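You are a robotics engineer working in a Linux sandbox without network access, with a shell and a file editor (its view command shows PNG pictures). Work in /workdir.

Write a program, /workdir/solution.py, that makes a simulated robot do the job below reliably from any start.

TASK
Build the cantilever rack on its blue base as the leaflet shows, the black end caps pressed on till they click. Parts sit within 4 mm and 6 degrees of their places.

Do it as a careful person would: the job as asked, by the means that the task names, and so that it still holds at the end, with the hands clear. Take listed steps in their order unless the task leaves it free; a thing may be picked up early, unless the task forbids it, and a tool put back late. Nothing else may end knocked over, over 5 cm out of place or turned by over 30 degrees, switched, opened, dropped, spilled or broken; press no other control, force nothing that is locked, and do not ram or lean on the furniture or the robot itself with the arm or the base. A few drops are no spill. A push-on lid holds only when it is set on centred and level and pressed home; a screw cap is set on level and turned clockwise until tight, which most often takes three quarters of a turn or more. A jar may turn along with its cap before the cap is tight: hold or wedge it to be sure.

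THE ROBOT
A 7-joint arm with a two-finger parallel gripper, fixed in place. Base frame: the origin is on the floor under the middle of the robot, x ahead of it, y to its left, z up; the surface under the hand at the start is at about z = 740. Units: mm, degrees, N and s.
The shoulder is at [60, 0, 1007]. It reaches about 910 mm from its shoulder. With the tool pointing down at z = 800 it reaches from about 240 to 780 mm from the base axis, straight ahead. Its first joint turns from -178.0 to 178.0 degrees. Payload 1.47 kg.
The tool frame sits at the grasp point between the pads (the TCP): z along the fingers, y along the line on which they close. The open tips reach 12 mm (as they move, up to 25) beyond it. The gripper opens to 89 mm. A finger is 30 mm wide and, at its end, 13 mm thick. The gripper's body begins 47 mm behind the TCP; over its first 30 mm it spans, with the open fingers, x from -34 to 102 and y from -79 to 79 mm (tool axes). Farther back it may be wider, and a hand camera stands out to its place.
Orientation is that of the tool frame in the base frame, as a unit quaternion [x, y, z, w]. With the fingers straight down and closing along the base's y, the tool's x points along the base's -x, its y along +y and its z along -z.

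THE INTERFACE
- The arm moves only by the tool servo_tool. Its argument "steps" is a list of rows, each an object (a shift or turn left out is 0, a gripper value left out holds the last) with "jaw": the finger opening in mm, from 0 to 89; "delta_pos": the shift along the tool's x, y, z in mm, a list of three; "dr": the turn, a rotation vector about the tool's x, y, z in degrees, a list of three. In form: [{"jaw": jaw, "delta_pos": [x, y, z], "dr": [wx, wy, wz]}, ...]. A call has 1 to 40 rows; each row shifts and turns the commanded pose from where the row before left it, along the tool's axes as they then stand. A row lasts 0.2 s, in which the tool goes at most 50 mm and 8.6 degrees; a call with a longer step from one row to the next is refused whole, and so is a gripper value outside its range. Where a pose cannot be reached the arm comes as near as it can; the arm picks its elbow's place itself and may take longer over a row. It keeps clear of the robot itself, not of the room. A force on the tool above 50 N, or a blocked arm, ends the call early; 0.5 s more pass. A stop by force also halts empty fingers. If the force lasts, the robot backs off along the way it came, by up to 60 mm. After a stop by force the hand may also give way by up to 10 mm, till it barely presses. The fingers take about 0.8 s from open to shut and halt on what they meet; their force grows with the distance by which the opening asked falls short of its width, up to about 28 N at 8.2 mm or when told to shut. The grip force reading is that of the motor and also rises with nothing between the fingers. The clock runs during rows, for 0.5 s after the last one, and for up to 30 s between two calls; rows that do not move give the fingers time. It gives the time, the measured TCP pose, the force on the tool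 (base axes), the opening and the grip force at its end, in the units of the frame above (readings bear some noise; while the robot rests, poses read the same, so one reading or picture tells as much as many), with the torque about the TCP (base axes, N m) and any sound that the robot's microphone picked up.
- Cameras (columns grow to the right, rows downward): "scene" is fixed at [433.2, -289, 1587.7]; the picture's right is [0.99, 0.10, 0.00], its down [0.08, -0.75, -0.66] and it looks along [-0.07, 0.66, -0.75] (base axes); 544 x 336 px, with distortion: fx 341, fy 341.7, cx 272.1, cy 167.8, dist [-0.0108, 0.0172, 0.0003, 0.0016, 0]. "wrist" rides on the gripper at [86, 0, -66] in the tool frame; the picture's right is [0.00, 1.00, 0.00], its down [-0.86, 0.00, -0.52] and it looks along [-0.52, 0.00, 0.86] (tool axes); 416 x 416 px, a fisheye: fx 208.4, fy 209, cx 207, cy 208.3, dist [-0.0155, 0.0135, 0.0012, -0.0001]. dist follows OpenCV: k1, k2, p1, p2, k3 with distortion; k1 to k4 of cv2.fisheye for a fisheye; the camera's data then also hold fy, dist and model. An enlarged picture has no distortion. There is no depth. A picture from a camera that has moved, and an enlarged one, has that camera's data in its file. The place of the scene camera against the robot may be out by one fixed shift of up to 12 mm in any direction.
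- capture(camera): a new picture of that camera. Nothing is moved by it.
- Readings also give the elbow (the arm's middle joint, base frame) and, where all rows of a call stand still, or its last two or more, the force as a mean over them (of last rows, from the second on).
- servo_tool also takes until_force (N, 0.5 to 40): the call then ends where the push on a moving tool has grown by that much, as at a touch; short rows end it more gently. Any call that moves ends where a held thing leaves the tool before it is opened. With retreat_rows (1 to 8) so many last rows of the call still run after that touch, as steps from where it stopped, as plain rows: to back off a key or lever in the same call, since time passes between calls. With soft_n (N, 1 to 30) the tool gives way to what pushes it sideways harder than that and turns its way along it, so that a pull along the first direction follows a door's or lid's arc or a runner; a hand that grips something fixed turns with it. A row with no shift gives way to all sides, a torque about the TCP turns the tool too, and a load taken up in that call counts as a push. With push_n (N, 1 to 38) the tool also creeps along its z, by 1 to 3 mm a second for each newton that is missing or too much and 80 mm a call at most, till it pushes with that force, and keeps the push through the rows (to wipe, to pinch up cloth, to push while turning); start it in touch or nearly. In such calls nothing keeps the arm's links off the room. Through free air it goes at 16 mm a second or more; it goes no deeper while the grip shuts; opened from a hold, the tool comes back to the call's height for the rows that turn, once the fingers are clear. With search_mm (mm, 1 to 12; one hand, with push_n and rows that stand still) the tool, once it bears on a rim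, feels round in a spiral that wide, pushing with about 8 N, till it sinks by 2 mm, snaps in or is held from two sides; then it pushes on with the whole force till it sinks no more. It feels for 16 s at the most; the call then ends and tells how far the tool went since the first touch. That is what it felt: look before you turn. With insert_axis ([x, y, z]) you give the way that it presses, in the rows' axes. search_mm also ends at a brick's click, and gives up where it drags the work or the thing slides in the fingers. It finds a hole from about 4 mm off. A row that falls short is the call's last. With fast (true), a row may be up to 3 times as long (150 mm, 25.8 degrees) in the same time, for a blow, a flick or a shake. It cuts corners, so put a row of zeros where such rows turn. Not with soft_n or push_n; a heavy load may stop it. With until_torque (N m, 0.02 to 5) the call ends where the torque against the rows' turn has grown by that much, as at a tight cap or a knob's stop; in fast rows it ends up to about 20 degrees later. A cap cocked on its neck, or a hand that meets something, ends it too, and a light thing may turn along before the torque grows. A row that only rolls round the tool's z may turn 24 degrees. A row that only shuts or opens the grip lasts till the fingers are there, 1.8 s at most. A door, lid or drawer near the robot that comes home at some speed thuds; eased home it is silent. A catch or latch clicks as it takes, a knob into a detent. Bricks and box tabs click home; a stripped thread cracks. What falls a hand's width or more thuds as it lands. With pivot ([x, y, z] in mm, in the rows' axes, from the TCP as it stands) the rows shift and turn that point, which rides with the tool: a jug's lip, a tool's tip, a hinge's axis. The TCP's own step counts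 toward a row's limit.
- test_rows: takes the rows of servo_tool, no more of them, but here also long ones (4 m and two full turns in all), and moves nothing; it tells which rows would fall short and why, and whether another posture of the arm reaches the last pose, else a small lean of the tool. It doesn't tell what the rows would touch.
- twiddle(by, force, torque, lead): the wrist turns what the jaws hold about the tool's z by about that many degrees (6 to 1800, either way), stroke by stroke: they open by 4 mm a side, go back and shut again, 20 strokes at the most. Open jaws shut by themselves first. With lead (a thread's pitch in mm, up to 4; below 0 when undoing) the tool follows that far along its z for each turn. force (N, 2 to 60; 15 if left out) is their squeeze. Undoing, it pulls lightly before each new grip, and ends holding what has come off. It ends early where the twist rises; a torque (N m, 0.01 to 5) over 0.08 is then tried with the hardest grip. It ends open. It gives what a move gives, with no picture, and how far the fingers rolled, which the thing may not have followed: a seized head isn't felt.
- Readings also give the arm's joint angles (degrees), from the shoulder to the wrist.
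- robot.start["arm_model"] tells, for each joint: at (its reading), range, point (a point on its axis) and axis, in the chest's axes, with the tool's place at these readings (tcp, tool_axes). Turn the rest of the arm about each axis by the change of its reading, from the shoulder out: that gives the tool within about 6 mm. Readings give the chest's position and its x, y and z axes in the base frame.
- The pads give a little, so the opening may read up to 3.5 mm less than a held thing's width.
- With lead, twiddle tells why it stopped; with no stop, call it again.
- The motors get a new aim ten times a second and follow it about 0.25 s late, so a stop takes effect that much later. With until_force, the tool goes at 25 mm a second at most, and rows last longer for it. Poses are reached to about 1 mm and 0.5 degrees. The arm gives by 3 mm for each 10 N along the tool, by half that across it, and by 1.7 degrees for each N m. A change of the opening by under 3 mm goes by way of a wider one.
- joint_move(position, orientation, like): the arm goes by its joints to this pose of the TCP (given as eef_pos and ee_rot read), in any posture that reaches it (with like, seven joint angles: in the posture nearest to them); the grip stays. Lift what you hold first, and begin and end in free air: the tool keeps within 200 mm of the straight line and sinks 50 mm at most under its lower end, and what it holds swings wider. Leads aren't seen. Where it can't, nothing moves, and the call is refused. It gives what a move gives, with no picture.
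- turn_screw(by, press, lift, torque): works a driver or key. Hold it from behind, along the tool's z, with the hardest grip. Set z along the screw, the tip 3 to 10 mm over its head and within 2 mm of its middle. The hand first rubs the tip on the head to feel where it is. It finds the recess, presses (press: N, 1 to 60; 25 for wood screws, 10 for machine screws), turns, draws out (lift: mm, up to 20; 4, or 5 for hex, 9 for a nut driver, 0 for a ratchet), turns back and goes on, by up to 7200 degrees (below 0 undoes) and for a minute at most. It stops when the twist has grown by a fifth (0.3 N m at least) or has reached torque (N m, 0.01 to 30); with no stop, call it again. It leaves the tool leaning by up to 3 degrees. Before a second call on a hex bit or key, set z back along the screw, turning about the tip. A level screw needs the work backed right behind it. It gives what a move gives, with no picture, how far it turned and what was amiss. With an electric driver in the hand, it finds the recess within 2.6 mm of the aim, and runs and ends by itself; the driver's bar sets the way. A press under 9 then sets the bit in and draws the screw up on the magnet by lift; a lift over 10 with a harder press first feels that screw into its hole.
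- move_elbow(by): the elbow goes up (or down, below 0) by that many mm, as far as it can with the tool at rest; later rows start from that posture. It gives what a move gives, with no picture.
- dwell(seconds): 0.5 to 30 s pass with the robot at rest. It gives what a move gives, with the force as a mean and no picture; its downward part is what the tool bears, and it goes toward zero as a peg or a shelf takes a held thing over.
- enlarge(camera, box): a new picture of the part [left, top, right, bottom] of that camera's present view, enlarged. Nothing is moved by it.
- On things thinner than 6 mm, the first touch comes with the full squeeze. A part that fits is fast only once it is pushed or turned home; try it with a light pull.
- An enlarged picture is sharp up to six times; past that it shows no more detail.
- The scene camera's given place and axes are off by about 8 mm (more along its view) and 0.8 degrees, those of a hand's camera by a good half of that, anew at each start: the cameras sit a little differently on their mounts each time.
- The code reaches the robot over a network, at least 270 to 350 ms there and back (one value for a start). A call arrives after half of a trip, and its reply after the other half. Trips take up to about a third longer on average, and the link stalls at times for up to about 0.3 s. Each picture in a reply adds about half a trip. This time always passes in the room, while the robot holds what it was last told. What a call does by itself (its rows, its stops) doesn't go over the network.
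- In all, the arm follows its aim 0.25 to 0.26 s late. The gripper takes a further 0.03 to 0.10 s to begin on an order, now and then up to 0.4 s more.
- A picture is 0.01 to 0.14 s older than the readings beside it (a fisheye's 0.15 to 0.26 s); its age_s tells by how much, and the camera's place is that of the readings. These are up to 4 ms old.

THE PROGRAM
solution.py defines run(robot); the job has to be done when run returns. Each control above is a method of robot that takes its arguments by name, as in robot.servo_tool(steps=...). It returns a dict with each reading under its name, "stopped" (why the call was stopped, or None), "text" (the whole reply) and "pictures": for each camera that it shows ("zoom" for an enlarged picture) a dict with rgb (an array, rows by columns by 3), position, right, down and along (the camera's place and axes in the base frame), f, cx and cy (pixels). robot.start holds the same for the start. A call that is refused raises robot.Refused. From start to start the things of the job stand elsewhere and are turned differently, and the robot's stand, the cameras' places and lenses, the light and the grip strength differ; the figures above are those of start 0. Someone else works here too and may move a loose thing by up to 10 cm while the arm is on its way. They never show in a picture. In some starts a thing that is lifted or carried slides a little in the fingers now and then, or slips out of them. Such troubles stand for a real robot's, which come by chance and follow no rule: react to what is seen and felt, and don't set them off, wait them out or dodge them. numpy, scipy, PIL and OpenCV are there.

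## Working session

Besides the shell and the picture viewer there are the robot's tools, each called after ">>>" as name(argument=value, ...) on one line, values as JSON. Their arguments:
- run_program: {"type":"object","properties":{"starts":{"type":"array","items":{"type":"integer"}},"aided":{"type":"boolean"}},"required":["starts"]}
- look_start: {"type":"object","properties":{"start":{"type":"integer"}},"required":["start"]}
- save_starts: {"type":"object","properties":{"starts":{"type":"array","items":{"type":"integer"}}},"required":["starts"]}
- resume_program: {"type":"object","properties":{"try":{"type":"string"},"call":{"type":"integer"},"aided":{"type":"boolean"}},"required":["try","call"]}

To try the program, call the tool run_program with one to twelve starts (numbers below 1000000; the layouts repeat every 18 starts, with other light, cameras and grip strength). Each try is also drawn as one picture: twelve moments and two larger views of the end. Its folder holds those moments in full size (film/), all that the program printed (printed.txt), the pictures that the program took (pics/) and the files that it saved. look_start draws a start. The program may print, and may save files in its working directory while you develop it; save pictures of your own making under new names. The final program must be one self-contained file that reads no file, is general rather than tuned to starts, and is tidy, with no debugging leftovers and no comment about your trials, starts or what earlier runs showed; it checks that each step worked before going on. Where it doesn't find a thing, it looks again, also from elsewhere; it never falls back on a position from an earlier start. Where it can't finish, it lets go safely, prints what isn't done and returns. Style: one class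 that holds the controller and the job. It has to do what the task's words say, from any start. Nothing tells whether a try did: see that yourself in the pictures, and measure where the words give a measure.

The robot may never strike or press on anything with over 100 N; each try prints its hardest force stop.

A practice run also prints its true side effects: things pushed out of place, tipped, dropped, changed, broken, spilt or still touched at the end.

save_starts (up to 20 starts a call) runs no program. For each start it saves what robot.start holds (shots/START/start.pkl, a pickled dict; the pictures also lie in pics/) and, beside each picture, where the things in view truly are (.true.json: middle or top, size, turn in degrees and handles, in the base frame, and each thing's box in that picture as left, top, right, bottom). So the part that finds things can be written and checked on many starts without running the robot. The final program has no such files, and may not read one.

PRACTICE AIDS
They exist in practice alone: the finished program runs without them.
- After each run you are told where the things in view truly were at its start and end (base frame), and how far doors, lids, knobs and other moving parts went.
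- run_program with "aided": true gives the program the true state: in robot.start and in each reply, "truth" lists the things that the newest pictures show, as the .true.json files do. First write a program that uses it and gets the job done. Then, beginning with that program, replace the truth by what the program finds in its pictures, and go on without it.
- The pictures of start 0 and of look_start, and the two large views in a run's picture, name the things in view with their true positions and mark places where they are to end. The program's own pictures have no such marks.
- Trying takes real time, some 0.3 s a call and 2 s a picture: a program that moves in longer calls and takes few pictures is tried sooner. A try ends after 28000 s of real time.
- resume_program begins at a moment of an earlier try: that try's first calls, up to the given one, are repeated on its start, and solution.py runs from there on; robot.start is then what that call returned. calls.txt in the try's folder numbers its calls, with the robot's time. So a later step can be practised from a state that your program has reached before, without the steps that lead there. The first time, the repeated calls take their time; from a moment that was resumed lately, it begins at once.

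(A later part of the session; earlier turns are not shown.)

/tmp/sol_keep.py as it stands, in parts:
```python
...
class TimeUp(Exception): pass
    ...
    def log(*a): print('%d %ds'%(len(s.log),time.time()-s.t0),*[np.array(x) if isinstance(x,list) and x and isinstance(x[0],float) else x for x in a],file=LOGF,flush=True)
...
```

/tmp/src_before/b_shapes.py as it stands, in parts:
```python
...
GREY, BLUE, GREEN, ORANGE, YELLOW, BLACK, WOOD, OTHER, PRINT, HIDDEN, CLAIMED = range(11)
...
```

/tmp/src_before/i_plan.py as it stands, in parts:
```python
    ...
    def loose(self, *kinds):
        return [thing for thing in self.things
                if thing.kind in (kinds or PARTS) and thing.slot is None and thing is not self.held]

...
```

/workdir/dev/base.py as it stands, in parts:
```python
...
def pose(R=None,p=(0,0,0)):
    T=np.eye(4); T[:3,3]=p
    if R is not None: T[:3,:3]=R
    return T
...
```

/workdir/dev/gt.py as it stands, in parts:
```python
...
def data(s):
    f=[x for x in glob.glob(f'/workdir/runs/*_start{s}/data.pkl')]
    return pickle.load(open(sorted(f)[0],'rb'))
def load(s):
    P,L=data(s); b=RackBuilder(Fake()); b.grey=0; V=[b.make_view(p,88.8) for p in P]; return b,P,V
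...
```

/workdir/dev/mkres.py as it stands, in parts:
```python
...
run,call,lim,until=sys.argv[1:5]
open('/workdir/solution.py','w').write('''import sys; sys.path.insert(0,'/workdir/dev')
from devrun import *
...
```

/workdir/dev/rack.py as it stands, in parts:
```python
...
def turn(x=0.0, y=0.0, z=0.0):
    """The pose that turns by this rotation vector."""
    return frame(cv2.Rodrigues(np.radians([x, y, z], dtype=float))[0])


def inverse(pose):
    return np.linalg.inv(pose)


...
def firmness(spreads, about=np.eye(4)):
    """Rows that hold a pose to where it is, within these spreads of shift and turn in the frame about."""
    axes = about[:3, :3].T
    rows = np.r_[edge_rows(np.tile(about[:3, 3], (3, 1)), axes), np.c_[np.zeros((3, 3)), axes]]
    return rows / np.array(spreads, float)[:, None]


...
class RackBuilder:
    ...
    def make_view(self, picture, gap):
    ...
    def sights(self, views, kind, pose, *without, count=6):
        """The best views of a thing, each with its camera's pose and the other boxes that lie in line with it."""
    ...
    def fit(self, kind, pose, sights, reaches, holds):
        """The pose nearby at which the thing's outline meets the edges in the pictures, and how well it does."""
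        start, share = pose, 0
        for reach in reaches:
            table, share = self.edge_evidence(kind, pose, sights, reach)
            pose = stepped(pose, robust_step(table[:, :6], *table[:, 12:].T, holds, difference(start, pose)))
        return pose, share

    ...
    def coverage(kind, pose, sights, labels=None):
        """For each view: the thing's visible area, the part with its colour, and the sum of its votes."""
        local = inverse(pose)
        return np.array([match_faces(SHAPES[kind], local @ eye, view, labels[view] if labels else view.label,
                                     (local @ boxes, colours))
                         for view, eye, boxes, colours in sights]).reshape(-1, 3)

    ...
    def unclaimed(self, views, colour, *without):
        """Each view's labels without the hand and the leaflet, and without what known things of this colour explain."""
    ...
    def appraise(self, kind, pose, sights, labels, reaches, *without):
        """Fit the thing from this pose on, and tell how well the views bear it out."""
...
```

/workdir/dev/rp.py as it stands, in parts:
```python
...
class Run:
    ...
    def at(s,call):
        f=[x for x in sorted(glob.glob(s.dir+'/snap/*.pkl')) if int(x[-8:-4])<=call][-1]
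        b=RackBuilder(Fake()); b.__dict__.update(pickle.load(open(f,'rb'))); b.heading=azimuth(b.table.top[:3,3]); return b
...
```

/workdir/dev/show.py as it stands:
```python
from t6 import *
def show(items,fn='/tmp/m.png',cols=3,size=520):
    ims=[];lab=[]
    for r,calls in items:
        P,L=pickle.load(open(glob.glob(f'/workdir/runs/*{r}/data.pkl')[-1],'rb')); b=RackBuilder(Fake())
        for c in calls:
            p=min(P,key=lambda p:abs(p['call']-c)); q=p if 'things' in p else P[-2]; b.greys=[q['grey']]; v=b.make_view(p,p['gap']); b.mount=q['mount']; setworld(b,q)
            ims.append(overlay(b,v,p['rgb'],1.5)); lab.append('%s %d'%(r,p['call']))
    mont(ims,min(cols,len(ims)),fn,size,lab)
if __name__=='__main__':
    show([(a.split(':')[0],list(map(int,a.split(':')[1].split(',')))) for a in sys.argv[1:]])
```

```bash
cd /workdir/dev; export OMP_NUM_THREADS=1 OPENBLAS_NUM_THREADS=1; grep -l "" /workdir/runs/0[234]*/log.txt | wc -l; grep -hE "confirm tie" /workdir/runs/0[234]*/log.txt | sed 's/  */ /g; s/\[ /[/g' | awk '{n++; if ($0 ~ /1(7[0-9]|80)\.?[0-9]? *\]/) f++} END {print n,f}'; cat > /tmp/q11.py <<'EOF'
import sys; sys.path.insert(0,'/workdir/dev')
from rp import *
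for d in sorted(glob.glob('/workdir/runs/0[234]*/data.pkl')):
    if int(d.split('/')[-2][:3])<26: continue
    try: P,L=pickle.load(open(d,'rb'))
    except Exception: continue
    ties={}; base=None
    for l in L:
        for x in l.get('truth') or []:
            if x['name'].endswith('base'): base=x
            if x['name'].endswith('tie') and x['tilt']<3 and min(abs(x['centre'][2]-817),abs(x['centre'][2]-917))<1.5 and base:
                key=[k for k in x if 'turn' in k or 'yaw' in k][0]
                if np.linalg.norm(np.array(x['centre'][:2])-base['centre'][:2])<75: ties[round(x['centre'][2],-2)]=round((x[key]-base[key]+90)%360-90)
    print(d.split('/')[-2][4:].replace('start',''),list(ties.values()),end='; ')
EOF
python3 /tmp/q11.py
```

```text
106
646 24
179 [0]; 182 [0, 0]; 183 [0]; 188 [0]; 192 [0, 0]; 194 [0]; 203 [0]; 204 [0]; 180 [0]; 181 [0]; 184 [0]; 187 [0]; 189 [0]; 190 [0]; 191 [0]; 193 [0, 1]; 195 [0]; 196 [0]; 197 [0]; 200 [0, 0]; 201 [0]; 202 [0]; 205 []; 206 [0]; 207 [0]; 209 [0]; 211 []; 222 [0, 0]; 301 []; 310 [0]; 311 [0]; 312 [0]; 314 []; 315 [0]; 316 [0]; 317 [0]; 318 [0]; 320 [0]; 322 [0]; 551 [0]; 301 [0]; 314 []; 602 [0]; 603 [0]; 604 [0]; 605 [0]; 606 [0]; 607 [0]; 608 [0]; 609 [0]; 610 [0]; 611 [0]; 609 []; 609 [0]; 314 []; 609 []; 612 [0]; 613 [0]; 614 [0]; 615 [-1]; 616 [0]; 617 [0]; 618 []; 619 [0]; 620 [0]; 621 [0]; 622 [0]; 623 [0]; 618 [0, 0]; 624 [0]; 625 [0]; 626 [0]; 627 [0]; 628 [0]; 629 [0]; 630 [0]; 631 [181]; 632 [0]; 633 [0]; 635 [0]; 
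```

```bash
cd /workdir/dev; export OMP_NUM_THREADS=1 OPENBLAS_NUM_THREADS=1; sed -n 60,62p src/b_shapes.py; sed -n 282,295p src/d_vision.py; sed -n 152,201p src/i_plan.py; cat > /tmp/q12.py <<'EOF'
import sys; sys.path.insert(0,'/workdir/dev')
from rp import *
import os
FL=turn(z=180)
def one(name):
    r=Run(name); out=[]
    for l in open(r.dir+'/log.txt'):
        if 'confirm tie' in l:
            c=int(l.split()[0]); flip=abs(float(l.split('[')[1].split(']')[0].split()[5]))>150
            if name.endswith('630') and c>300: continue
            b=r.at(c-1); ps=[p for p in r.P if p['call']<=c][-2:]; V=[b.make_view(p,p['gap']) for p in ps]
            t=min(b.loose('tie'),key=lambda t:np.linalg.norm(t.pose[:3,3]-V[-1].tool[:3,3]))
            S=b.sights(V,'tie',t.pose,t); lab=b.unclaimed(V,GREEN,t)
            p=b.appraise('tie',t.pose,S,lab,(6,4),t).pose
            a,f=[b.appraise('tie',p@v,S,lab,(4,3,2),t) for v in (np.eye(4),FL)]
            out.append((name[:3]+name[-4:],c,'FLIP'*flip,round(f.score/a.score,2),round(a.share,2),round(f.share,2),round(t.pose[2,3])))
    return out
if __name__=='__main__':
    from multiprocessing import Pool
    names=[os.path.basename(os.path.dirname(d)) for d in sorted(glob.glob('/workdir/runs/0[234]*/snap')) if d.split('/')[-2][:3] in ('028','037','038','043','045')]
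    with Pool(2) as p: R=sum(p.map(one,names,1),[])
    print(len(R),np.percentile([x[3] for x in R],[10,25,50,75,90]))
    for x in sorted(R,key=lambda x:-x[3])[:50]: print(*x)
EOF
time python3 /tmp/q12.py
```

```text
    'tie': shape([piece(GREEN, 100, 7.5, (5.5, 20.5))]
                 + [piece(GREEN, (x - 8, x + 8), (-7.5, -1.5), (-20.5, 5.5), bevel=(1.5, 0)) for x in SPIGOTS],
                 4, count=2, blunt=0.24),


# The frame of each part's main piece with z along its axis, the leans of that axis that are searched, and
# the turns that leave the main piece in the same space.
ROLLS = [turn(x=flip) @ turn(z=roll) for flip in (0, 180) for roll in (0, 90, 180, 270)]
SPINES = {'upright': (np.eye(4), (0, 80, 85, 90), ROLLS),
          'tie': (shift(z=13) @ turn(y=90), (0, 70, 78, 84, 90), ROLLS),
          'arm': (shift(z=13) @ turn(x=90), (0, 45, 60, 74, 82, 90), ROLLS),
          'pin': (shift(z=8), (0, 90), ROLLS[::4]),
          'cap': (shift(z=1), (0,), ROLLS[::4] + [roll @ turn(x=90) for roll in ROLLS[:4]])}
CELL = 6.0      # the pitch of the grid over the table
DEBUG = lambda *a: None
LOG = print
TRUTH = SHOW = lambda *a: ""

    def plan(self, kind, sources, stations, goals):
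        """The first move of the cheapest chain that brings a part from the hand or from a source to a goal.

        A link of the chain is a site and a grasp. Links start with a guessed cost, and those on the most
        promising chains are worked out until a whole chain is known.
        """
        if not goals or not (sources or self.held):
            return None
        table = GRASPS[kind]
        if self.held:
            table = [np.concatenate([column, [row]])
                     for column, row in zip(table, (inverse(self.grip), self.width, 0, 0 * UP, 0 * UP))]
        grasps, widths = table[:2]
        sites = sources + stations + goals
        start, via, end = np.split(np.arange(len(sites)), np.cumsum([len(sources), len(stations)]))
        basic = self.basic_costs(sites, *table)
        for row, site in zip(basic, sources):
            for failed in self.failed[kind]:
                row += 4 * ((np.abs(site.pose @ grasps - site.thing.pose @ failed) @ (30, 30, 30, 1)).max(1) < 20)
        if self.held and self.held.tries > 1:
            basic[end, -1] += 10 * self.held.tries
        cost, known, joints = basic + 2.5, np.zeros(basic.shape, bool), {}
        while True:
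            taken = np.r_[np.full(len(grasps) - 1, np.inf), 0] if self.held else cost[start].min(0)
            before, after = [taken], [cost[end].min(0)]
            for reach in (before, after) * 3:
                rest = (cost[via] + reach[-1]).min(1, keepdims=True) + 3
                reach.append(np.minimum(reach[-1], (cost[via] + rest).min(0, initial=np.inf)))
            through = cost.copy()
            through[start] += after[-1]
            through[end] += before[-1]
            through[via] += 3 + np.minimum(before[-1] + (cost[via] + after[-1]).min(1, keepdims=True),
                                           after[-1] + (cost[via] + before[-1]).min(1, keepdims=True))
            total = (before[-1] + after[0]).min()
            if np.isinf(total):
                return None
            if not (~known & (through < total + 1e-6)).any():
                break
            order = np.argsort(np.where(known, np.inf, through), axis=None)[:250 + known.sum() // 4]
            i, j = np.unravel_index(order[(~known & np.isfinite(through)).ravel()[order]], cost.shape)
            price, posture = self.access([sites[k] for k in i], grasps[j], widths[j])
            cost[i, j], known[i, j] = basic[i, j] + price, True
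            joints.update(zip(zip(i, j), posture))
        if self.held:
            j = len(grasps) - 1
            i = np.r_[via, end][through[np.r_[via, end], j].argmin()]
        else:
            i, j = np.unravel_index(through[start].argmin(), cost[start].shape)
        return Record(site=sites[i], grasp=grasps[j], width=widths[j], joints=joints[i, j], cost=total)
255 [nan nan nan nan nan]
038t609 181 FLIP 1.12 0.77 0.83 763
037t551 412 FLIP 1.04 0.79 0.81 764
037t316 184 FLIP 1.02 0.78 0.83 762
037t316 177 FLIP 1.0 0.81 0.78 762
038t604 180  0.99 0.82 0.79 763
037t316 191  0.97 0.84 0.82 762
038t602 349  0.97 0.9 0.88 763
037t315 225  0.96 0.86 0.84 763
037t318 311  0.96 0.88 0.85 763
028t207 359  0.95 0.86 0.83 762
038t314 396  0.95 0.78 0.75 764
028t197 193  0.94 0.91 0.87 763
028t206 384  0.94 0.91 0.88 763
038t606 286  0.94 0.9 0.82 763
028t222 271  0.93 0.87 0.83 763
038t603 206  0.93 0.87 0.82 763
028t209 284  0.91 0.89 0.82 764
028t209 291  0.91 0.88 0.81 762
037t551 513  0.91 0.9 0.83 762
028t195 193  0.9 0.84 0.76 763
028t200 276  0.9 0.89 0.79 762
028t201 255  0.9 0.86 0.81 763
037t316 219  0.9 0.89 0.79 762
037t551 420  0.9 0.83 0.75 761
038t301 207  0.9 0.91 0.83 763
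037t311 317  0.89 0.89 0.78 763
037t311 342  0.89 0.84 0.76 763
037t317 283  0.89 0.89 0.8 763
038t604 208  0.89 0.87 0.77 763
037t312 310  0.88 0.88 0.79 763
038t301 319  0.88 0.91 0.82 762
028t195 186  0.87 0.82 0.76 763
028t196 391  0.87 0.88 0.79 763
038t607 202  0.87 0.93 0.81 763
028t201 265  0.86 0.91 0.81 761
028t207 389  0.86 0.86 0.78 762
038t602 397  0.86 0.95 0.83 840
038t603 233  0.86 0.91 0.8 762
038t609 188  0.86 0.85 0.75 761
037t322 322  0.85 0.85 0.74 763
038t605 237  0.85 0.93 0.8 763
038t608 291  0.85 0.93 0.82 763
037t310 254  0.84 0.93 0.83 840
037t315 316  0.84 0.89 0.79 762
028t201 344  0.83 0.96 0.82 840
037t320 306  0.83 0.95 0.83 762
038t604 240  0.83 0.78 0.74 839
028t195 242  0.82 0.93 0.78 748
037t320 330  0.82 0.97 0.83 840
038t608 264  0.82 0.91 0.81 840/tmp/q12.py:16: RuntimeWarning: invalid value encountered in scalar divide
  out.append((name[:3]+name[-4:],c,'FLIP'*flip,round(f.score/a.score,2),round(a.share,2),round(f.share,2),round(t.pose[2,3])))

real	0m18.421s
user	0m30.574s
sys	0m2.426s
```

```bash
cd /workdir/dev; export OMP_NUM_THREADS=1 OPENBLAS_NUM_THREADS=1; cat > /tmp/q13.py <<'EOF'
import sys; sys.path.insert(0,'/workdir/dev')
from rp import *
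import os
FL=turn(z=180)
def one(name):
    r=Run(name); out=[]; n=0
    snaps=[int(x[-8:-4]) for x in sorted(glob.glob(r.dir+'/snap/*.pkl'))]
    for c in snaps:
        if name.endswith('630') and c>300: continue
        b=r.at(c)
        if not(b.held and b.held.kind=='tie'): continue
        ps=[p for p in r.P if p['call']==c]
        if not ps: continue
        V=[b.make_view(p,p['gap']) for p in ps]; t=b.held
        S=b.sights(V,'tie',t.pose,t); lab=b.unclaimed(V,GREEN,t); o=[]
        for v in (np.eye(4),FL):
            p,sh=b.fit('tie',t.pose@v,S,(3,2,1.5),firmness((1,1,1,1,1,1)))
            A=b.coverage('tie',p,S,lab).sum(0); o.append((sh,A[2]/(A[0]+1),A[2]*(0.1+sh)))
        out.append((name[:3]+name[-4:],c,round(o[1][2]/max(o[0][2],1),2),np.round(o[0][:2],2),np.round(o[1][:2],2),np.round(inverse(b.grip)[:3,3]),np.round(inverse(b.grip)[:3,2],1)))
    return out
if __name__=='__main__':
    from multiprocessing import Pool
    names=[os.path.basename(os.path.dirname(d)) for d in sorted(glob.glob('/workdir/runs/0[234]*/snap')) if d.split('/')[-2][:3] in ('028','037','038','043','045')]
    with Pool(2) as p: R=sum(p.map(one,names,1),[])
    print(len(R),np.percentile([x[2] for x in R],[10,25,50,75,90]))
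    for x in sorted(R,key=lambda x:-x[2])[:25]: print(*x)
    print([x for x in R if x[0].endswith('631')])
EOF
time python3 /tmp/q13.py; sed -i "s/^    print(len(R),np.perc.*/    R=[x for x in R if x[3]==x[3]]/; s/\[:50\]/[:22]/" /tmp/q12.py; python3 /tmp/q12.py 2>/dev/null; python3 show.py 045_start631:325,331,337
```

```text
234 [0.67 0.76 0.86 0.99 1.07]
037t317 289 1.43 [0.88 0.87] [0.87 0.94] [-50.  -0.  37.] [-0.3 -0.  -1. ]
038t607 283 1.4 [0.71 1.  ] [0.71 1.  ] [-45.   0.  20.] [-0.5 -0.  -0.9]
037t551 494 1.37 [0.61 0.78] [0.7  0.85] [36. -0. 34.] [-0. -0. -1.]
028t206 441 1.35 [0.83 0.95] [0.83 1.  ] [-46.   0.  21.] [-0.5 -0.  -0.9]
037t320 337 1.28 [0.65 0.61] [0.65 0.77] [ 4.  0. 37.] [-0.3  0.  -1. ]
045t635 541 1.27 [0.72 0.77] [0.76 0.89] [-36.   1.  34.] [-0.  0. -1.]
028t202 311 1.24 [0.83 0.87] [0.84 0.95] [-40.   0.  35.] [-0. -0. -1.]
038t604 248 1.21 [0.82 0.57] [0.82 0.66] [-4.  0. 21.] [ 0.3 -0.  -1. ]
043t614 339 1.18 [0.85 0.77] [0.84 0.84] [-36.  -0.  38.] [ 0. -0. -1.]
028t202 351 1.17 [0.86 0.34] [0.77 0.39] [-37.   0.  35.] [ 0.  0. -1.]
043t623 296 1.17 [0.87 1.  ] [0.87 1.  ] [-50.  -0.  37.] [-0.3 -0.  -1. ]
037t316 197 1.14 [0.81 0.9 ] [0.82 0.97] [-35.   0.  34.] [ 0.  0. -1.]
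038t604 188 1.13 [0.84 0.87] [0.85 0.89] [-36.  -0.  34.] [-0.  0. -1.]
043t619 302 1.12 [0.3  0.46] [0.27 0.56] [-11.   6.  13.] [ 0.7 -0.7  0. ]
045t633 220 1.12 [0.84 0.94] [0.83 0.97] [-36.   0.  34.] [-0.  0. -1.]
028t200 284 1.1 [0.85 0.75] [0.79 0.77] [-36.  -0.  34.] [-0. -0. -1.]
037t311 349 1.1 [0.95 0.93] [0.95 0.96] [-17.   0.  34.] [ 0.  0. -1.]
043t613 266 1.1 [0.87 0.94] [0.83 0.94] [-35.  -0.  34.] [-0. -0. -1.]
045t627 211 1.1 [0.85 0.93] [0.84 0.95] [-36.  -0.  38.] [ 0. -0. -1.]
045t635 569 1.1 [0.88 0.95] [0.88 1.  ] [-19.   1.  34.] [-0.  0. -1.]
043t617 297 1.09 [0.76 0.81] [0.77 0.87] [-35.   1.  34.] [ 0.  0. -1.]
045t625 384 1.09 [0.82 0.93] [0.82 1.  ] [-14.   0.  21.] [-0.3 -0.  -1. ]
037t311 323 1.08 [0.89 0.94] [0.84 0.97] [-36.   0.  34.] [ 0. -0. -1.]
028t202 272 1.07 [0.92 0.49] [0.83 0.53] [-40.   0.  39.] [ 0.1  0.  -1. ]
043t620 405 1.07 [0.73 0.9 ] [0.73 0.93] [ 2.  0. 42.] [-0.2  0.  -1. ]
[('045t631', 135, np.float64(0.85), array([0.71, 0.87]), array([0.71, 0.76]), array([-8.,  0., 20.]), array([ 0.5, -0. , -0.9])), ('045t631', 260, np.float64(0.82), array([0.91, 0.94]), array([0.86, 0.86]), array([36., -0., 34.]), array([-0., -0., -1.])), ('045t631', 331, np.float64(0.87), array([0.7 , 0.52]), array([0.7 , 0.45]), array([ 4.,  0., 37.]), array([-0.3,  0. , -1. ]))]
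043t617 284 FLIP 1.14 0.73 0.82 764
038t609 181 FLIP 1.12 0.77 0.83 763
043t613 251 FLIP 1.1 0.67 0.73 763
045t631 307 FLIP 1.07 0.81 0.9 839
043t622 217 FLIP 1.05 0.77 0.81 765
045t631 280 FLIP 1.05 0.9 0.83 840
045t631 298 FLIP 1.05 0.85 0.78 838
037t551 412 FLIP 1.04 0.79 0.81 764
045t631 289 FLIP 1.04 0.79 0.89 840
045t631 316 FLIP 1.03 0.84 0.78 839
037t316 184 FLIP 1.02 0.78 0.83 762
043t613 244 FLIP 1.01 0.73 0.73 763
037t316 177 FLIP 1.0 0.81 0.78 762
043t622 177  1.0 0.75 0.75 762
045t631 325  1.0 0.86 0.93 839
038t604 180  0.99 0.82 0.79 763
037t316 191  0.97 0.84 0.82 762
038t602 349  0.97 0.9 0.88 763
043t613 123  0.97 0.44 0.46 763
043t613 258  0.97 0.77 0.74 763
043t619 184  0.97 0.95 0.91 763
037t315 225  0.96 0.86 0.84 763
real	0m13.845s
user	0m18.751s
sys	0m2.975s
```

View /tmp/m.png

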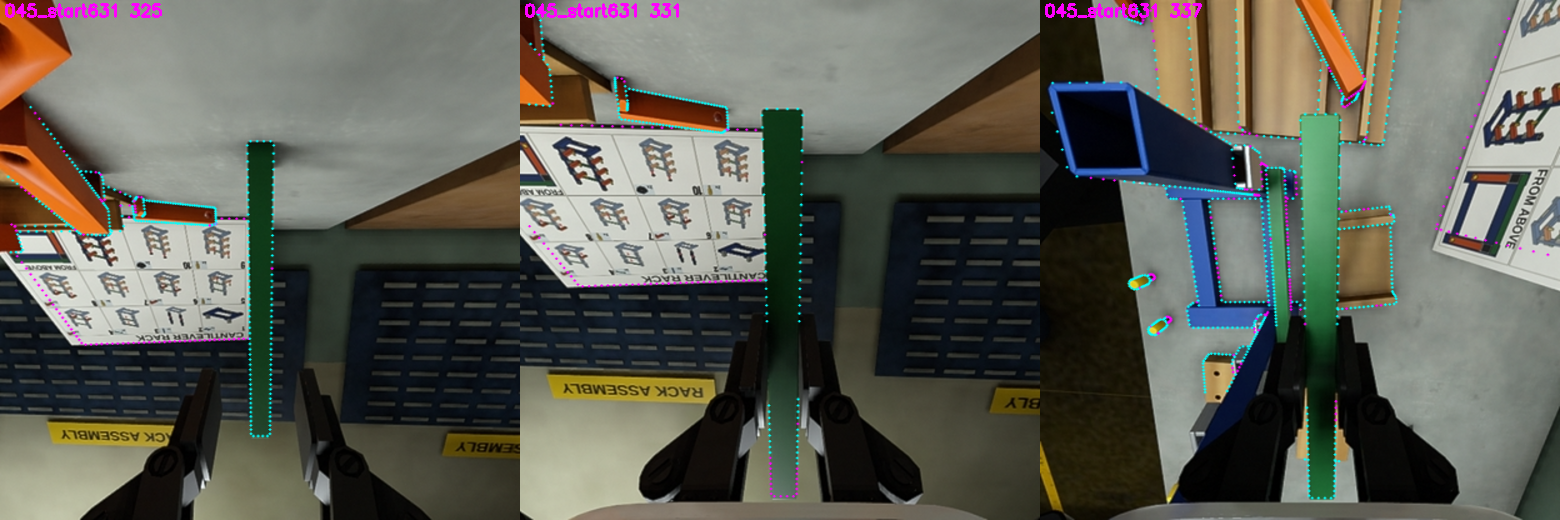

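```bash
cd /workdir/dev; grep -n "def confirm" -A60 src/g_see.py src/k_job.py | head -130; grep -n "def best_variant" -A40 src/*.py | head -70
```

```text
src/g_see.py:245:    def best_variant(self, kind, pose, sights, labels, *without):
src/g_see.py-246-        """The best fit among the poses in which the part's main piece fills the same space."""
src/g_see.py-247-        spine, _, variants = SPINES[kind]
src/g_see.py-248-        poses = [pose @ spine @ variant @ inverse(spine) for variant in variants]
src/g_see.py-249-        if kind == 'cap':
src/g_see.py-250-            poses += [shift(x, y) @ pose for pose in poses if pose[2, 2] > 0.9 for x, y in 1.2 * CORNERS[::2, :2]]
src/g_see.py-251-        if kind == 'cap' or (kind == 'upright' and abs(pose[2, 2]) > 0.98):
src/g_see.py-252-            poses = [self.lowered(kind, pose, *without) for pose in poses]
src/g_see.py-253-        odds = [self.plausibility(kind, pose, *without) for pose in poses]
src/g_see.py-254-        fits = [self.appraise(kind, pose, sights, labels, (4, 3, 2), *without)
src/g_see.py-255-                for pose, chance in zip(poses, odds) if chance > 0.5 * max(odds)]
src/g_see.py-256-        return max(fits, key=lambda fit: fit.score)
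src/g_see.py-257-
src/g_see.py-258-    def lowered(self, kind, pose, *without):
src/g_see.py-259-        """The pose moved up or down till the thing rests on the table or on a holder."""
src/g_see.py-260-        boxes, colours = self.scenery(*without)
src/g_see.py-261-        rises = TABLE_Z - moved(pose, SHAPES[kind].vertices)[:, 2].min() + np.arange(0, 40, 2.0)
src/g_see.py-262-        poses = np.array([shift(z=rise) @ pose for rise in rises])
src/g_see.py-263-        return poses[(clearance(poses[:, None] @ SHAPES[kind].boxes, boxes[colours == WOOD], 0) > -1.5).argmax()]
src/g_see.py-264-
src/g_see.py-265-    def rough_poses(self, kind, seed, views, labels):
src/g_see.py-266-        """A few poses near the seed in which the part lies within what all views show of its colour."""
src/g_see.py-267-        form = SHAPES[kind]
src/g_see.py-268-        pitch = np.clip(form.reach / 20, 2.5, 6)
src/g_see.py-269-        spine, leans, _ = SPINES[kind]
src/g_see.py-270-        room = form.reach + 10
src/g_see.py-271-        low = np.r_[seed[:2] - 2 * room, max(TABLE_Z - 1.5 * pitch, seed[2] - 2 * form.reach - 10)]
src/g_see.py-272-        size = np.ceil(np.array([4 * room, 4 * room, 2 * form.reach + 50]) / pitch).astype(int) + 3
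src/g_see.py-273-        volume = self.likelihood(views, labels, VOTES[form.colours[0]], low, (pitch,) * 3, size)
src/g_see.py-274-        volume[:, :, [0, 1, -1]] = -1
src/g_see.py-275-        inside = moved(inverse(spine) @ form.boxes[0], np.random.default_rng(0).uniform(-0.9, 0.9, (60, 3)))
src/g_see.py-276-        turns = [turn(z=yaw) @ turn(y=lean) for lean in leans
src/g_see.py-277-                 for yaw in np.arange(0, 360 if 0 < lean < 90 else 180, np.clip(500 / form.reach, 5, 20))
src/g_see.py-278-                 if lean or yaw < 1]
src/g_see.py-279-        anchors = np.argwhere(volume > 0.35)
src/g_see.py-280-        anchors = anchors[np.linalg.norm(low[:2] + pitch * anchors[:, :2] - seed[:2], axis=1) < room]
src/g_see.py-281-        if len(anchors) == 0:
src/g_see.py-282-            return []
src/g_see.py-283-        anchors = anchors[::len(anchors) // 2000 + 1]
src/g_see.py-284-        padded = np.pad(volume, ((0, 0), (0, 0), (30, 30)), constant_values=-1).copy()
src/g_see.py-285-        strides = np.array(padded.strides) // padded.itemsize
```

```bash
cd /workdir/dev; grep -n "stays\|parked" src/*.py
```

```text
src/f_class.py:32:        self.parked = []            # spots at which parts have been set down
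src/g_see.py:4:        self.things.append(Record(kind=kind, pose=pose, slot=None, tries=0, judged=False, stays=False,
src/j_act.py:271:        thing.pose, thing.tries, thing.stays = shift(*(thing.pose - pose)[:2, 3]) @ pose, 0, True
src/j_act.py:273:        self.parked.append(thing.pose[:3, 3])
src/k_job.py:238:        if sum(np.linalg.norm(spot - thing.pose[:3, 3]) < 30 for spot in self.parked) > 1:
src/k_job.py:254:                for other in self.loose() if not other.stays and other not in self.errands}
src/k_job.py:276:        thing.stays = True
src/k_job.py:293:        errand = next((thing for thing in things if not thing.stays), None)
```

```bash
cd /workdir/dev; grep -n "confirm" src/*.py; sed -n 1,244p src/g_see.py
```

```text
src/j_act.py:9:    def confirm(self, thing, views):
src/j_act.py:31:        LOG('confirm', kind, difference(thing.pose, pose), round(best.share, 2), right / (area + 1), TRUTH(kind, pose))
src/j_act.py:170:        if not self.confirm(thing, views):
    # ------------------------------------------------------------ seeing

    def add(self, kind, pose):
        self.things.append(Record(kind=kind, pose=pose, slot=None, tries=0, judged=False, stays=False,
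                                  askew=False, unsure=False))
        return self.things[-1]

    def all_of(self, kind):
        return [thing for thing in self.things if thing.kind == kind]

    def scenery(self, *without):
        """The boxes of all known things but these, and their colours."""
        things = [thing for thing in self.things if thing not in without]
        return (np.concatenate([np.zeros((0, 4, 4))] + [t.pose @ SHAPES[t.kind].boxes for t in things]),
                np.concatenate([np.zeros(0, int)] + [SHAPES[t.kind].colours for t in things]))

    def make_view(self, picture, gap):
        axes = np.array([picture['right'], picture['down'], picture['along']]).T
        tool = frame(Rotation.from_matrix(axes).as_matrix(), picture['position']) @ inverse(CAMERA)
        rgb = picture['rgb']
        if not self.greys:
            self.greys.append(table_colour(rgb[:len(rgb) * 3 // 5], np.array([150, 147, 137]), 0.2))
        grey = table_colour(rgb, np.median(self.greys, axis=0), 0.07) if picture['f'] > 130 else self.greys[0]
        self.greys.append(grey)
        return Record(
            tool=tool, f=picture['f'], centre=np.array([picture['cx'], picture['cy']]),
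            tone=((rgb / grey) ** 1.6).astype(np.float32), label=colour_labels(rgb, grey),
            hand=tool @ np.concatenate([fingers(gap), HAND[[0, 2]]]))

    def best_views(self, views, points, count):
        """The views that show the most of these points, and the most sharply."""
        merits = []
        for view in views:
            eye = view.tool @ self.mount
            pixels, depth = project(view, eye, points)
            shown = (labels_at(view.label, pixels) != HIDDEN) & np.isinf(ray_hits(eye[:3, 3], points, view.hand)).all(1)
            merits.append(shown.mean() * np.sqrt(view.f / depth.mean()))
        return [views[k] for k in np.argsort(merits)[::-1][:count] if merits[k] > 0]

    def sights(self, views, kind, pose, *without, count=6):
        """The best views of a thing, each with its camera's pose and the other boxes that lie in line with it."""
        boxes, colours = self.scenery(*without)
        result = []
        for view in self.best_views(views, moved(pose, SHAPES[kind].inside[:12]), count):
            eye = view.tool @ self.mount
            every = np.concatenate([boxes, view.hand])
            line = eye[:3, 3] + np.linspace(0.1, 1.2, 12)[:, None] * (pose[:3, 3] - eye[:3, 3])
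            near = box_distance(line, every).min(0) < SHAPES[kind].reach + 45
            result.append((view, eye, every[near], np.r_[colours, [BLACK] * len(view.hand)][near]))
        return result

    @staticmethod
    def edge_evidence(kind, pose, sights, reach):
        """Rows for the thing's pose and the camera's mount, offsets, weights, scales, and the share that fits."""
        local = inverse(pose)
        table, fitting, total = [np.zeros((0, 15))], 0, 0
        for view, eye, boxes, colours in sights:
            eye = local @ eye
            others = local @ boxes, colours
            points, out, offset, found, grain, clear = match_edges(SHAPES[kind], eye, view, reach, others)
            fitting += clear @ (found & (np.abs(offset) < 0.5 + 0.7 * grain))
            total += clear.sum()
            points, out, offset, grain, clear = (array[found] for array in (points, out, offset, grain, clear))
            seen = (points - eye[:3, 3]) @ eye[:3, :3]
            variance = (0.4 * grain) ** 2 + (0.001 * seen[:, 2]) ** 2 + 0.02
            weight = clear ** 2 * min(1, 25 / max(len(points), 1)) / variance
            table.append(np.c_[edge_rows(points, out), -edge_rows(seen, out @ eye[:3, :3]), offset, weight,
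                               np.maximum(reach / 5, 0.15 + 0.4 * grain)])
        return np.vstack(table), fitting / (total + 5)

    def fit(self, kind, pose, sights, reaches, holds):
        """The pose nearby at which the thing's outline meets the edges in the pictures, and how well it does."""
        start, share = pose, 0
        for reach in reaches:
            table, share = self.edge_evidence(kind, pose, sights, reach)
            pose = stepped(pose, robust_step(table[:, :6], *table[:, 12:].T, holds, difference(start, pose)))
        return pose, share

    @staticmethod
    def coverage(kind, pose, sights, labels=None):
        """For each view: the thing's visible area, the part with its colour, and the sum of its votes."""
        local = inverse(pose)
        return np.array([match_faces(SHAPES[kind], local @ eye, view, labels[view] if labels else view.label,
                                     (local @ boxes, colours))
                         for view, eye, boxes, colours in sights]).reshape(-1, 3)

    def calibrate(self, pose, views, reaches):
        """Fit the camera's place on the hand together with the base's pose, and give that pose."""
        holds = block_diag(FLAT, firmness((5, 5, 9, 0.5, 0.5, 0.5)))
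        for reach in reaches:
            sights = self.sights(views, 'base', pose, *self.all_of('base'), count=12)
            table = self.edge_evidence('base', pose, sights, reach)[0]
            drift = np.r_[difference(levelled(pose), pose), difference(CAMERA, self.mount)]
            step = robust_step(table[:, :12], *table[:, 12:].T, holds, drift)
            self.mount, pose = stepped(self.mount, step[6:]), stepped(pose, step[:6])
        return pose

    def unclaimed(self, views, colour, *without):
        """Each view's labels without the hand and the leaflet, and without what known things of this colour explain."""
        boxes, colours = self.scenery(*without)
        labels = {}
        for view in views:
            eye = view.tool @ self.mount
            label = labels[view] = view.label.copy()
            known = boxes if colour == BLACK else boxes[colours == colour]
            label[(label == colour) & outline_mask(view, eye, known, 2.5)] = CLAIMED
            for leaflet in self.all_of('leaflet'):
                label[outline_mask(view, eye, leaflet.pose @ LEAFLET_TILES, 2.5)] = CLAIMED
            label[outline_mask(view, eye, view.hand, 2)] = HIDDEN
        return labels

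    def likelihood(self, views, labels, votes, corner, pitch, size):
        """The mean vote of the views at each point of a grid."""
        table = np.float32(np.c_[votes, np.arange(CLAIMED + 1) != HIDDEN])
        total = np.zeros((*size, 2), np.float32)
        for view in views:
            total += spread_over(view, view.tool @ self.mount, table[labels[view]], corner, pitch, size)
        return total[..., 0] / np.maximum(total[..., 1], 2)

    def over_table(self, heights):
        """The corner, pitch and size of the grid that lies at these evenly spaced heights over the table's cells."""
        return (self.table.cells[0, 0] + heights[0] * UP, (CELL, CELL, heights[-1] - heights[len(heights) - 2]),
                (*self.table.within.shape, len(heights)))

    def sweep(self, volume, samples, weights, headings):
        """The few poses flat on the table at which weighted samples meet the most in a volume over its cells."""
        padded = np.pad(np.moveaxis(volume, 2, 0), ((0, 0), (60, 60), (60, 60))).astype(np.float32)
        rows, columns = self.table.within.shape
        scores = np.zeros((len(headings), rows, columns), np.float32)
        for score, heading in zip(scores, headings):
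            for (i, j, k), weight in zip(np.rint(moved(turn(z=heading), samples) / CELL).astype(int), weights):
                score += np.float32(weight) * padded[k, 60 + i:60 + i + rows, 60 + j:60 + j + columns]
        scores *= self.table.within
        poses = []
        while len(poses) < 3 and scores.max() > 0:
            k, i, j = np.unravel_index(scores.argmax(), scores.shape)
            poses.append(shift(*self.table.cells[i, j]) @ turn(z=headings[k]))
            scores[np.abs(headings - headings[k]) < 20, max(i - 3, 0):i + 4, max(j - 3, 0):j + 4] = 0
        return poses

    def find_leaflet(self, views):
        """The leaflet stands where the views from before it all show print, and agree on that print."""
        heights, heading = CELL * np.arange(46), self.heading - 90
        points = np.float32(self.table.cells[:, :, None] + UP * heights[:, None])
        normal = np.float32((turn(z=heading) @ LEAFLET_LEAN)[:3, 2])
        sums = squares = 0
        for view in views:
            eye, light = view.tool @ self.mount, np.log(view.tone.mean(2) + 0.05)
            ink = cv2.GaussianBlur(light, (0, 0), view.f / 130) - cv2.GaussianBlur(light, (0, 0), view.f / 40)
            paper = cv2.blur(np.float32(view.label == GREY), (9, 9)) > 0.3
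            density = cv2.blur(np.float32((np.abs(ink) > 0.12) & paper), (int(view.f / 6) | 1,) * 2)
            maps = np.dstack([np.tanh(12 * ink) * paper, paper, np.clip(10 * density - 1.4, -1, 1), np.ones_like(ink)])
            maps[outline_mask(view, eye, view.hand, 6)] = 0
            facing = np.clip(2.5 * unit(np.float32(eye[:3, 3]) - points) @ normal, 0, 1)
            seen = spread_over(view, eye, np.float32(maps), *self.over_table(heights)) * facing[..., None]
            sums, squares = sums + seen, squares + seen[..., 0] ** 2
        ink, paper, printed, count = np.moveaxis(sums, 3, 0)
        volume = (ink ** 2 - squares) / np.maximum(paper, 3) + 2 * printed / np.maximum(count, 2)
        face = SHAPES['leaflet'].face[SHAPES['leaflet'].normal[:, 2] > 0.5]
        face = moved(LEAFLET_LEAN, face[face[:, 1] > 25])
        poses = self.sweep(volume, face, np.ones(len(face)), heading + np.arange(-60, 60, 1.5))
        self.things = [thing for thing in self.things if thing.kind != 'leaflet']
        return [self.add('leaflet', pose @ inverse(LEAFLET_PRINT) @ LEAFLET_LEAN) for pose in poses[:1]]

    def flat_poses(self, views, labels, kind):
        """The likeliest poses of the base or of a holder."""
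        form = SHAPES[kind]
        spread = np.arange(-160, 161, 9.0)
        samples = np.array(list(product(spread, spread, [form.boxes[0, 2, 3]])))
        outside = box_distance(samples, form.boxes).min(1)
        inner, ring = outside < 0, (outside > 4) & (outside < 14)
        volume = self.likelihood(views, labels, VOTES[form.colours[0]], *self.over_table([1.7 * samples[0, 2]]))
        weights = inner / inner.sum() - 0.6 * ring / ring.sum()
        poses = self.sweep(volume, samples[inner | ring] * (1, 1, 0), weights[inner | ring], np.arange(0, 180, 5))
        return [pose @ turn(z=half) for pose in poses for half in (0, 180)]

    def find_holders(self, views):
        """Find the wooden holders that aren't known yet, the clearest first, since they look much alike."""
        while True:
            labels = self.unclaimed(views, WOOD)
            fits = [(self.appraise(kind, pose, self.sights(views, kind, pose), labels, (10, 10, 5, 3, 2)), kind)
                    for kind in HOLDERS if not self.all_of(kind) for pose in self.flat_poses(views, labels, kind)]
            fits = [(fit.score * fit.share, fit.pose, kind) for fit, kind in fits if fit.sound]
            if not fits:
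                return
            _, pose, kind = max(fits, key=lambda fit: fit[0])
            self.add(kind, pose)

    def follow_holders(self, views, spot, reach):
        """Correct the poses of the holders near a spot, and look round for those that have been pushed aside."""
        for thing in [thing for thing in self.things if thing.kind in HOLDERS]:
            kind = thing.kind
            if box_distance(spot[None], thing.pose @ SHAPES[kind].boxes).min() < reach:
                sights, labels = self.sights(views, kind, thing.pose, thing), self.unclaimed(views, WOOD, thing)
                here = self.appraise(kind, thing.pose, sights, labels, (4, 3, 2))
                poses = [thing.pose] + self.flat_poses(views, labels, kind) if here.share < 0.45 else []
                fits = [self.appraise(kind, pose, sights, labels, (12, 10, 5, 3, 2))
                        for pose in poses if np.linalg.norm((pose - thing.pose)[:3, 3]) < 120]
                fits = [fit for fit in fits if fit.share > here.share + 0.15]
                best = max(fits + [here], key=lambda fit: fit.score * fit.sound)
                LOG('holder', kind, round(here.share, 2), round(best.share, 2), best.sound, (best.pose - thing.pose)[:2, 3]) if poses else 0
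                if best.sound and best.share > 0.5:
                    thing.pose = best.pose

    def place_base(self, views):
        """Find the base, and by it the camera's true place on the hand."""
        labels = self.unclaimed(views, BLUE)
        trials = []
        for pose in self.flat_poses(views, labels, 'base')[:2]:
            self.mount = CAMERA
            pose = self.calibrate(pose, views, (16, 12, 8, 5, 3))
            trials.append((self.appraise('base', pose, self.sights(views, 'base', pose), labels, (2,)), self.mount))
        best, self.mount = max(trials, key=lambda trial: trial[0].score, default=(None, CAMERA))
        return best and best.sound and self.add('base', best.pose)

    def plausibility(self, kind, pose, *without):
        """Less for a part that is sunk into other things, and less if they don't bear it up."""
        if kind not in PARTS:
            return 1.0
        form = SHAPES[kind]
        solid = np.concatenate([self.scenery(*without)[0], GROUND[None]])
        solid = solid[box_distance(pose[None, :3, 3], solid)[0] < form.reach + 5]
        if len(solid) == 0:
            return 0.5
        points = moved(pose, np.vstack([form.edge, form.face]))
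        distance = box_distance(points, solid).min(1)
        touching = (points[distance < 3.5] - moved(pose, form.centre[None]))[:, :2].astype(np.float32)
        borne = len(touching) > 2 and cv2.pointPolygonTest(cv2.convexHull(touching), (0.0, 0.0), True) > -3
        return 0.95 ** max(-distance.min() - 2, 0) * (1 if borne else 0.75)

    def appraise(self, kind, pose, sights, labels, reaches, *without):
        """Fit the thing from this pose on, and tell how well the views bear it out."""
        form = SHAPES[kind]
        pose, share = self.fit(kind, pose, sights, reaches, leeway(kind, pose))
        area, right, gain = self.coverage(kind, pose, sights, labels).T
        showing = ((right > 0.4 * area) & (right > 0.03 * form.area.sum())).sum()
        score = gain.sum() * (0.1 + share) * self.plausibility(kind, pose, *without)
        if kind == 'cap' and pose[2, 2] < 0.9:
            score *= 0.7
        sound = share > 0.35 and showing >= 2 and gain.sum() > 0.3 * area.sum()
        sound &= moved(pose, form.vertices)[:, 2].min() > TABLE_Z - 6
        DEBUG(kind, pose[:3, 3], pose[2, :3], round(share, 2), showing, round(gain.sum() / (area.sum() + 1), 2), self.plausibility(kind, pose, *without), int(score))
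        return SimpleNamespace(pose=pose, share=share, score=score, sound=sound)
```

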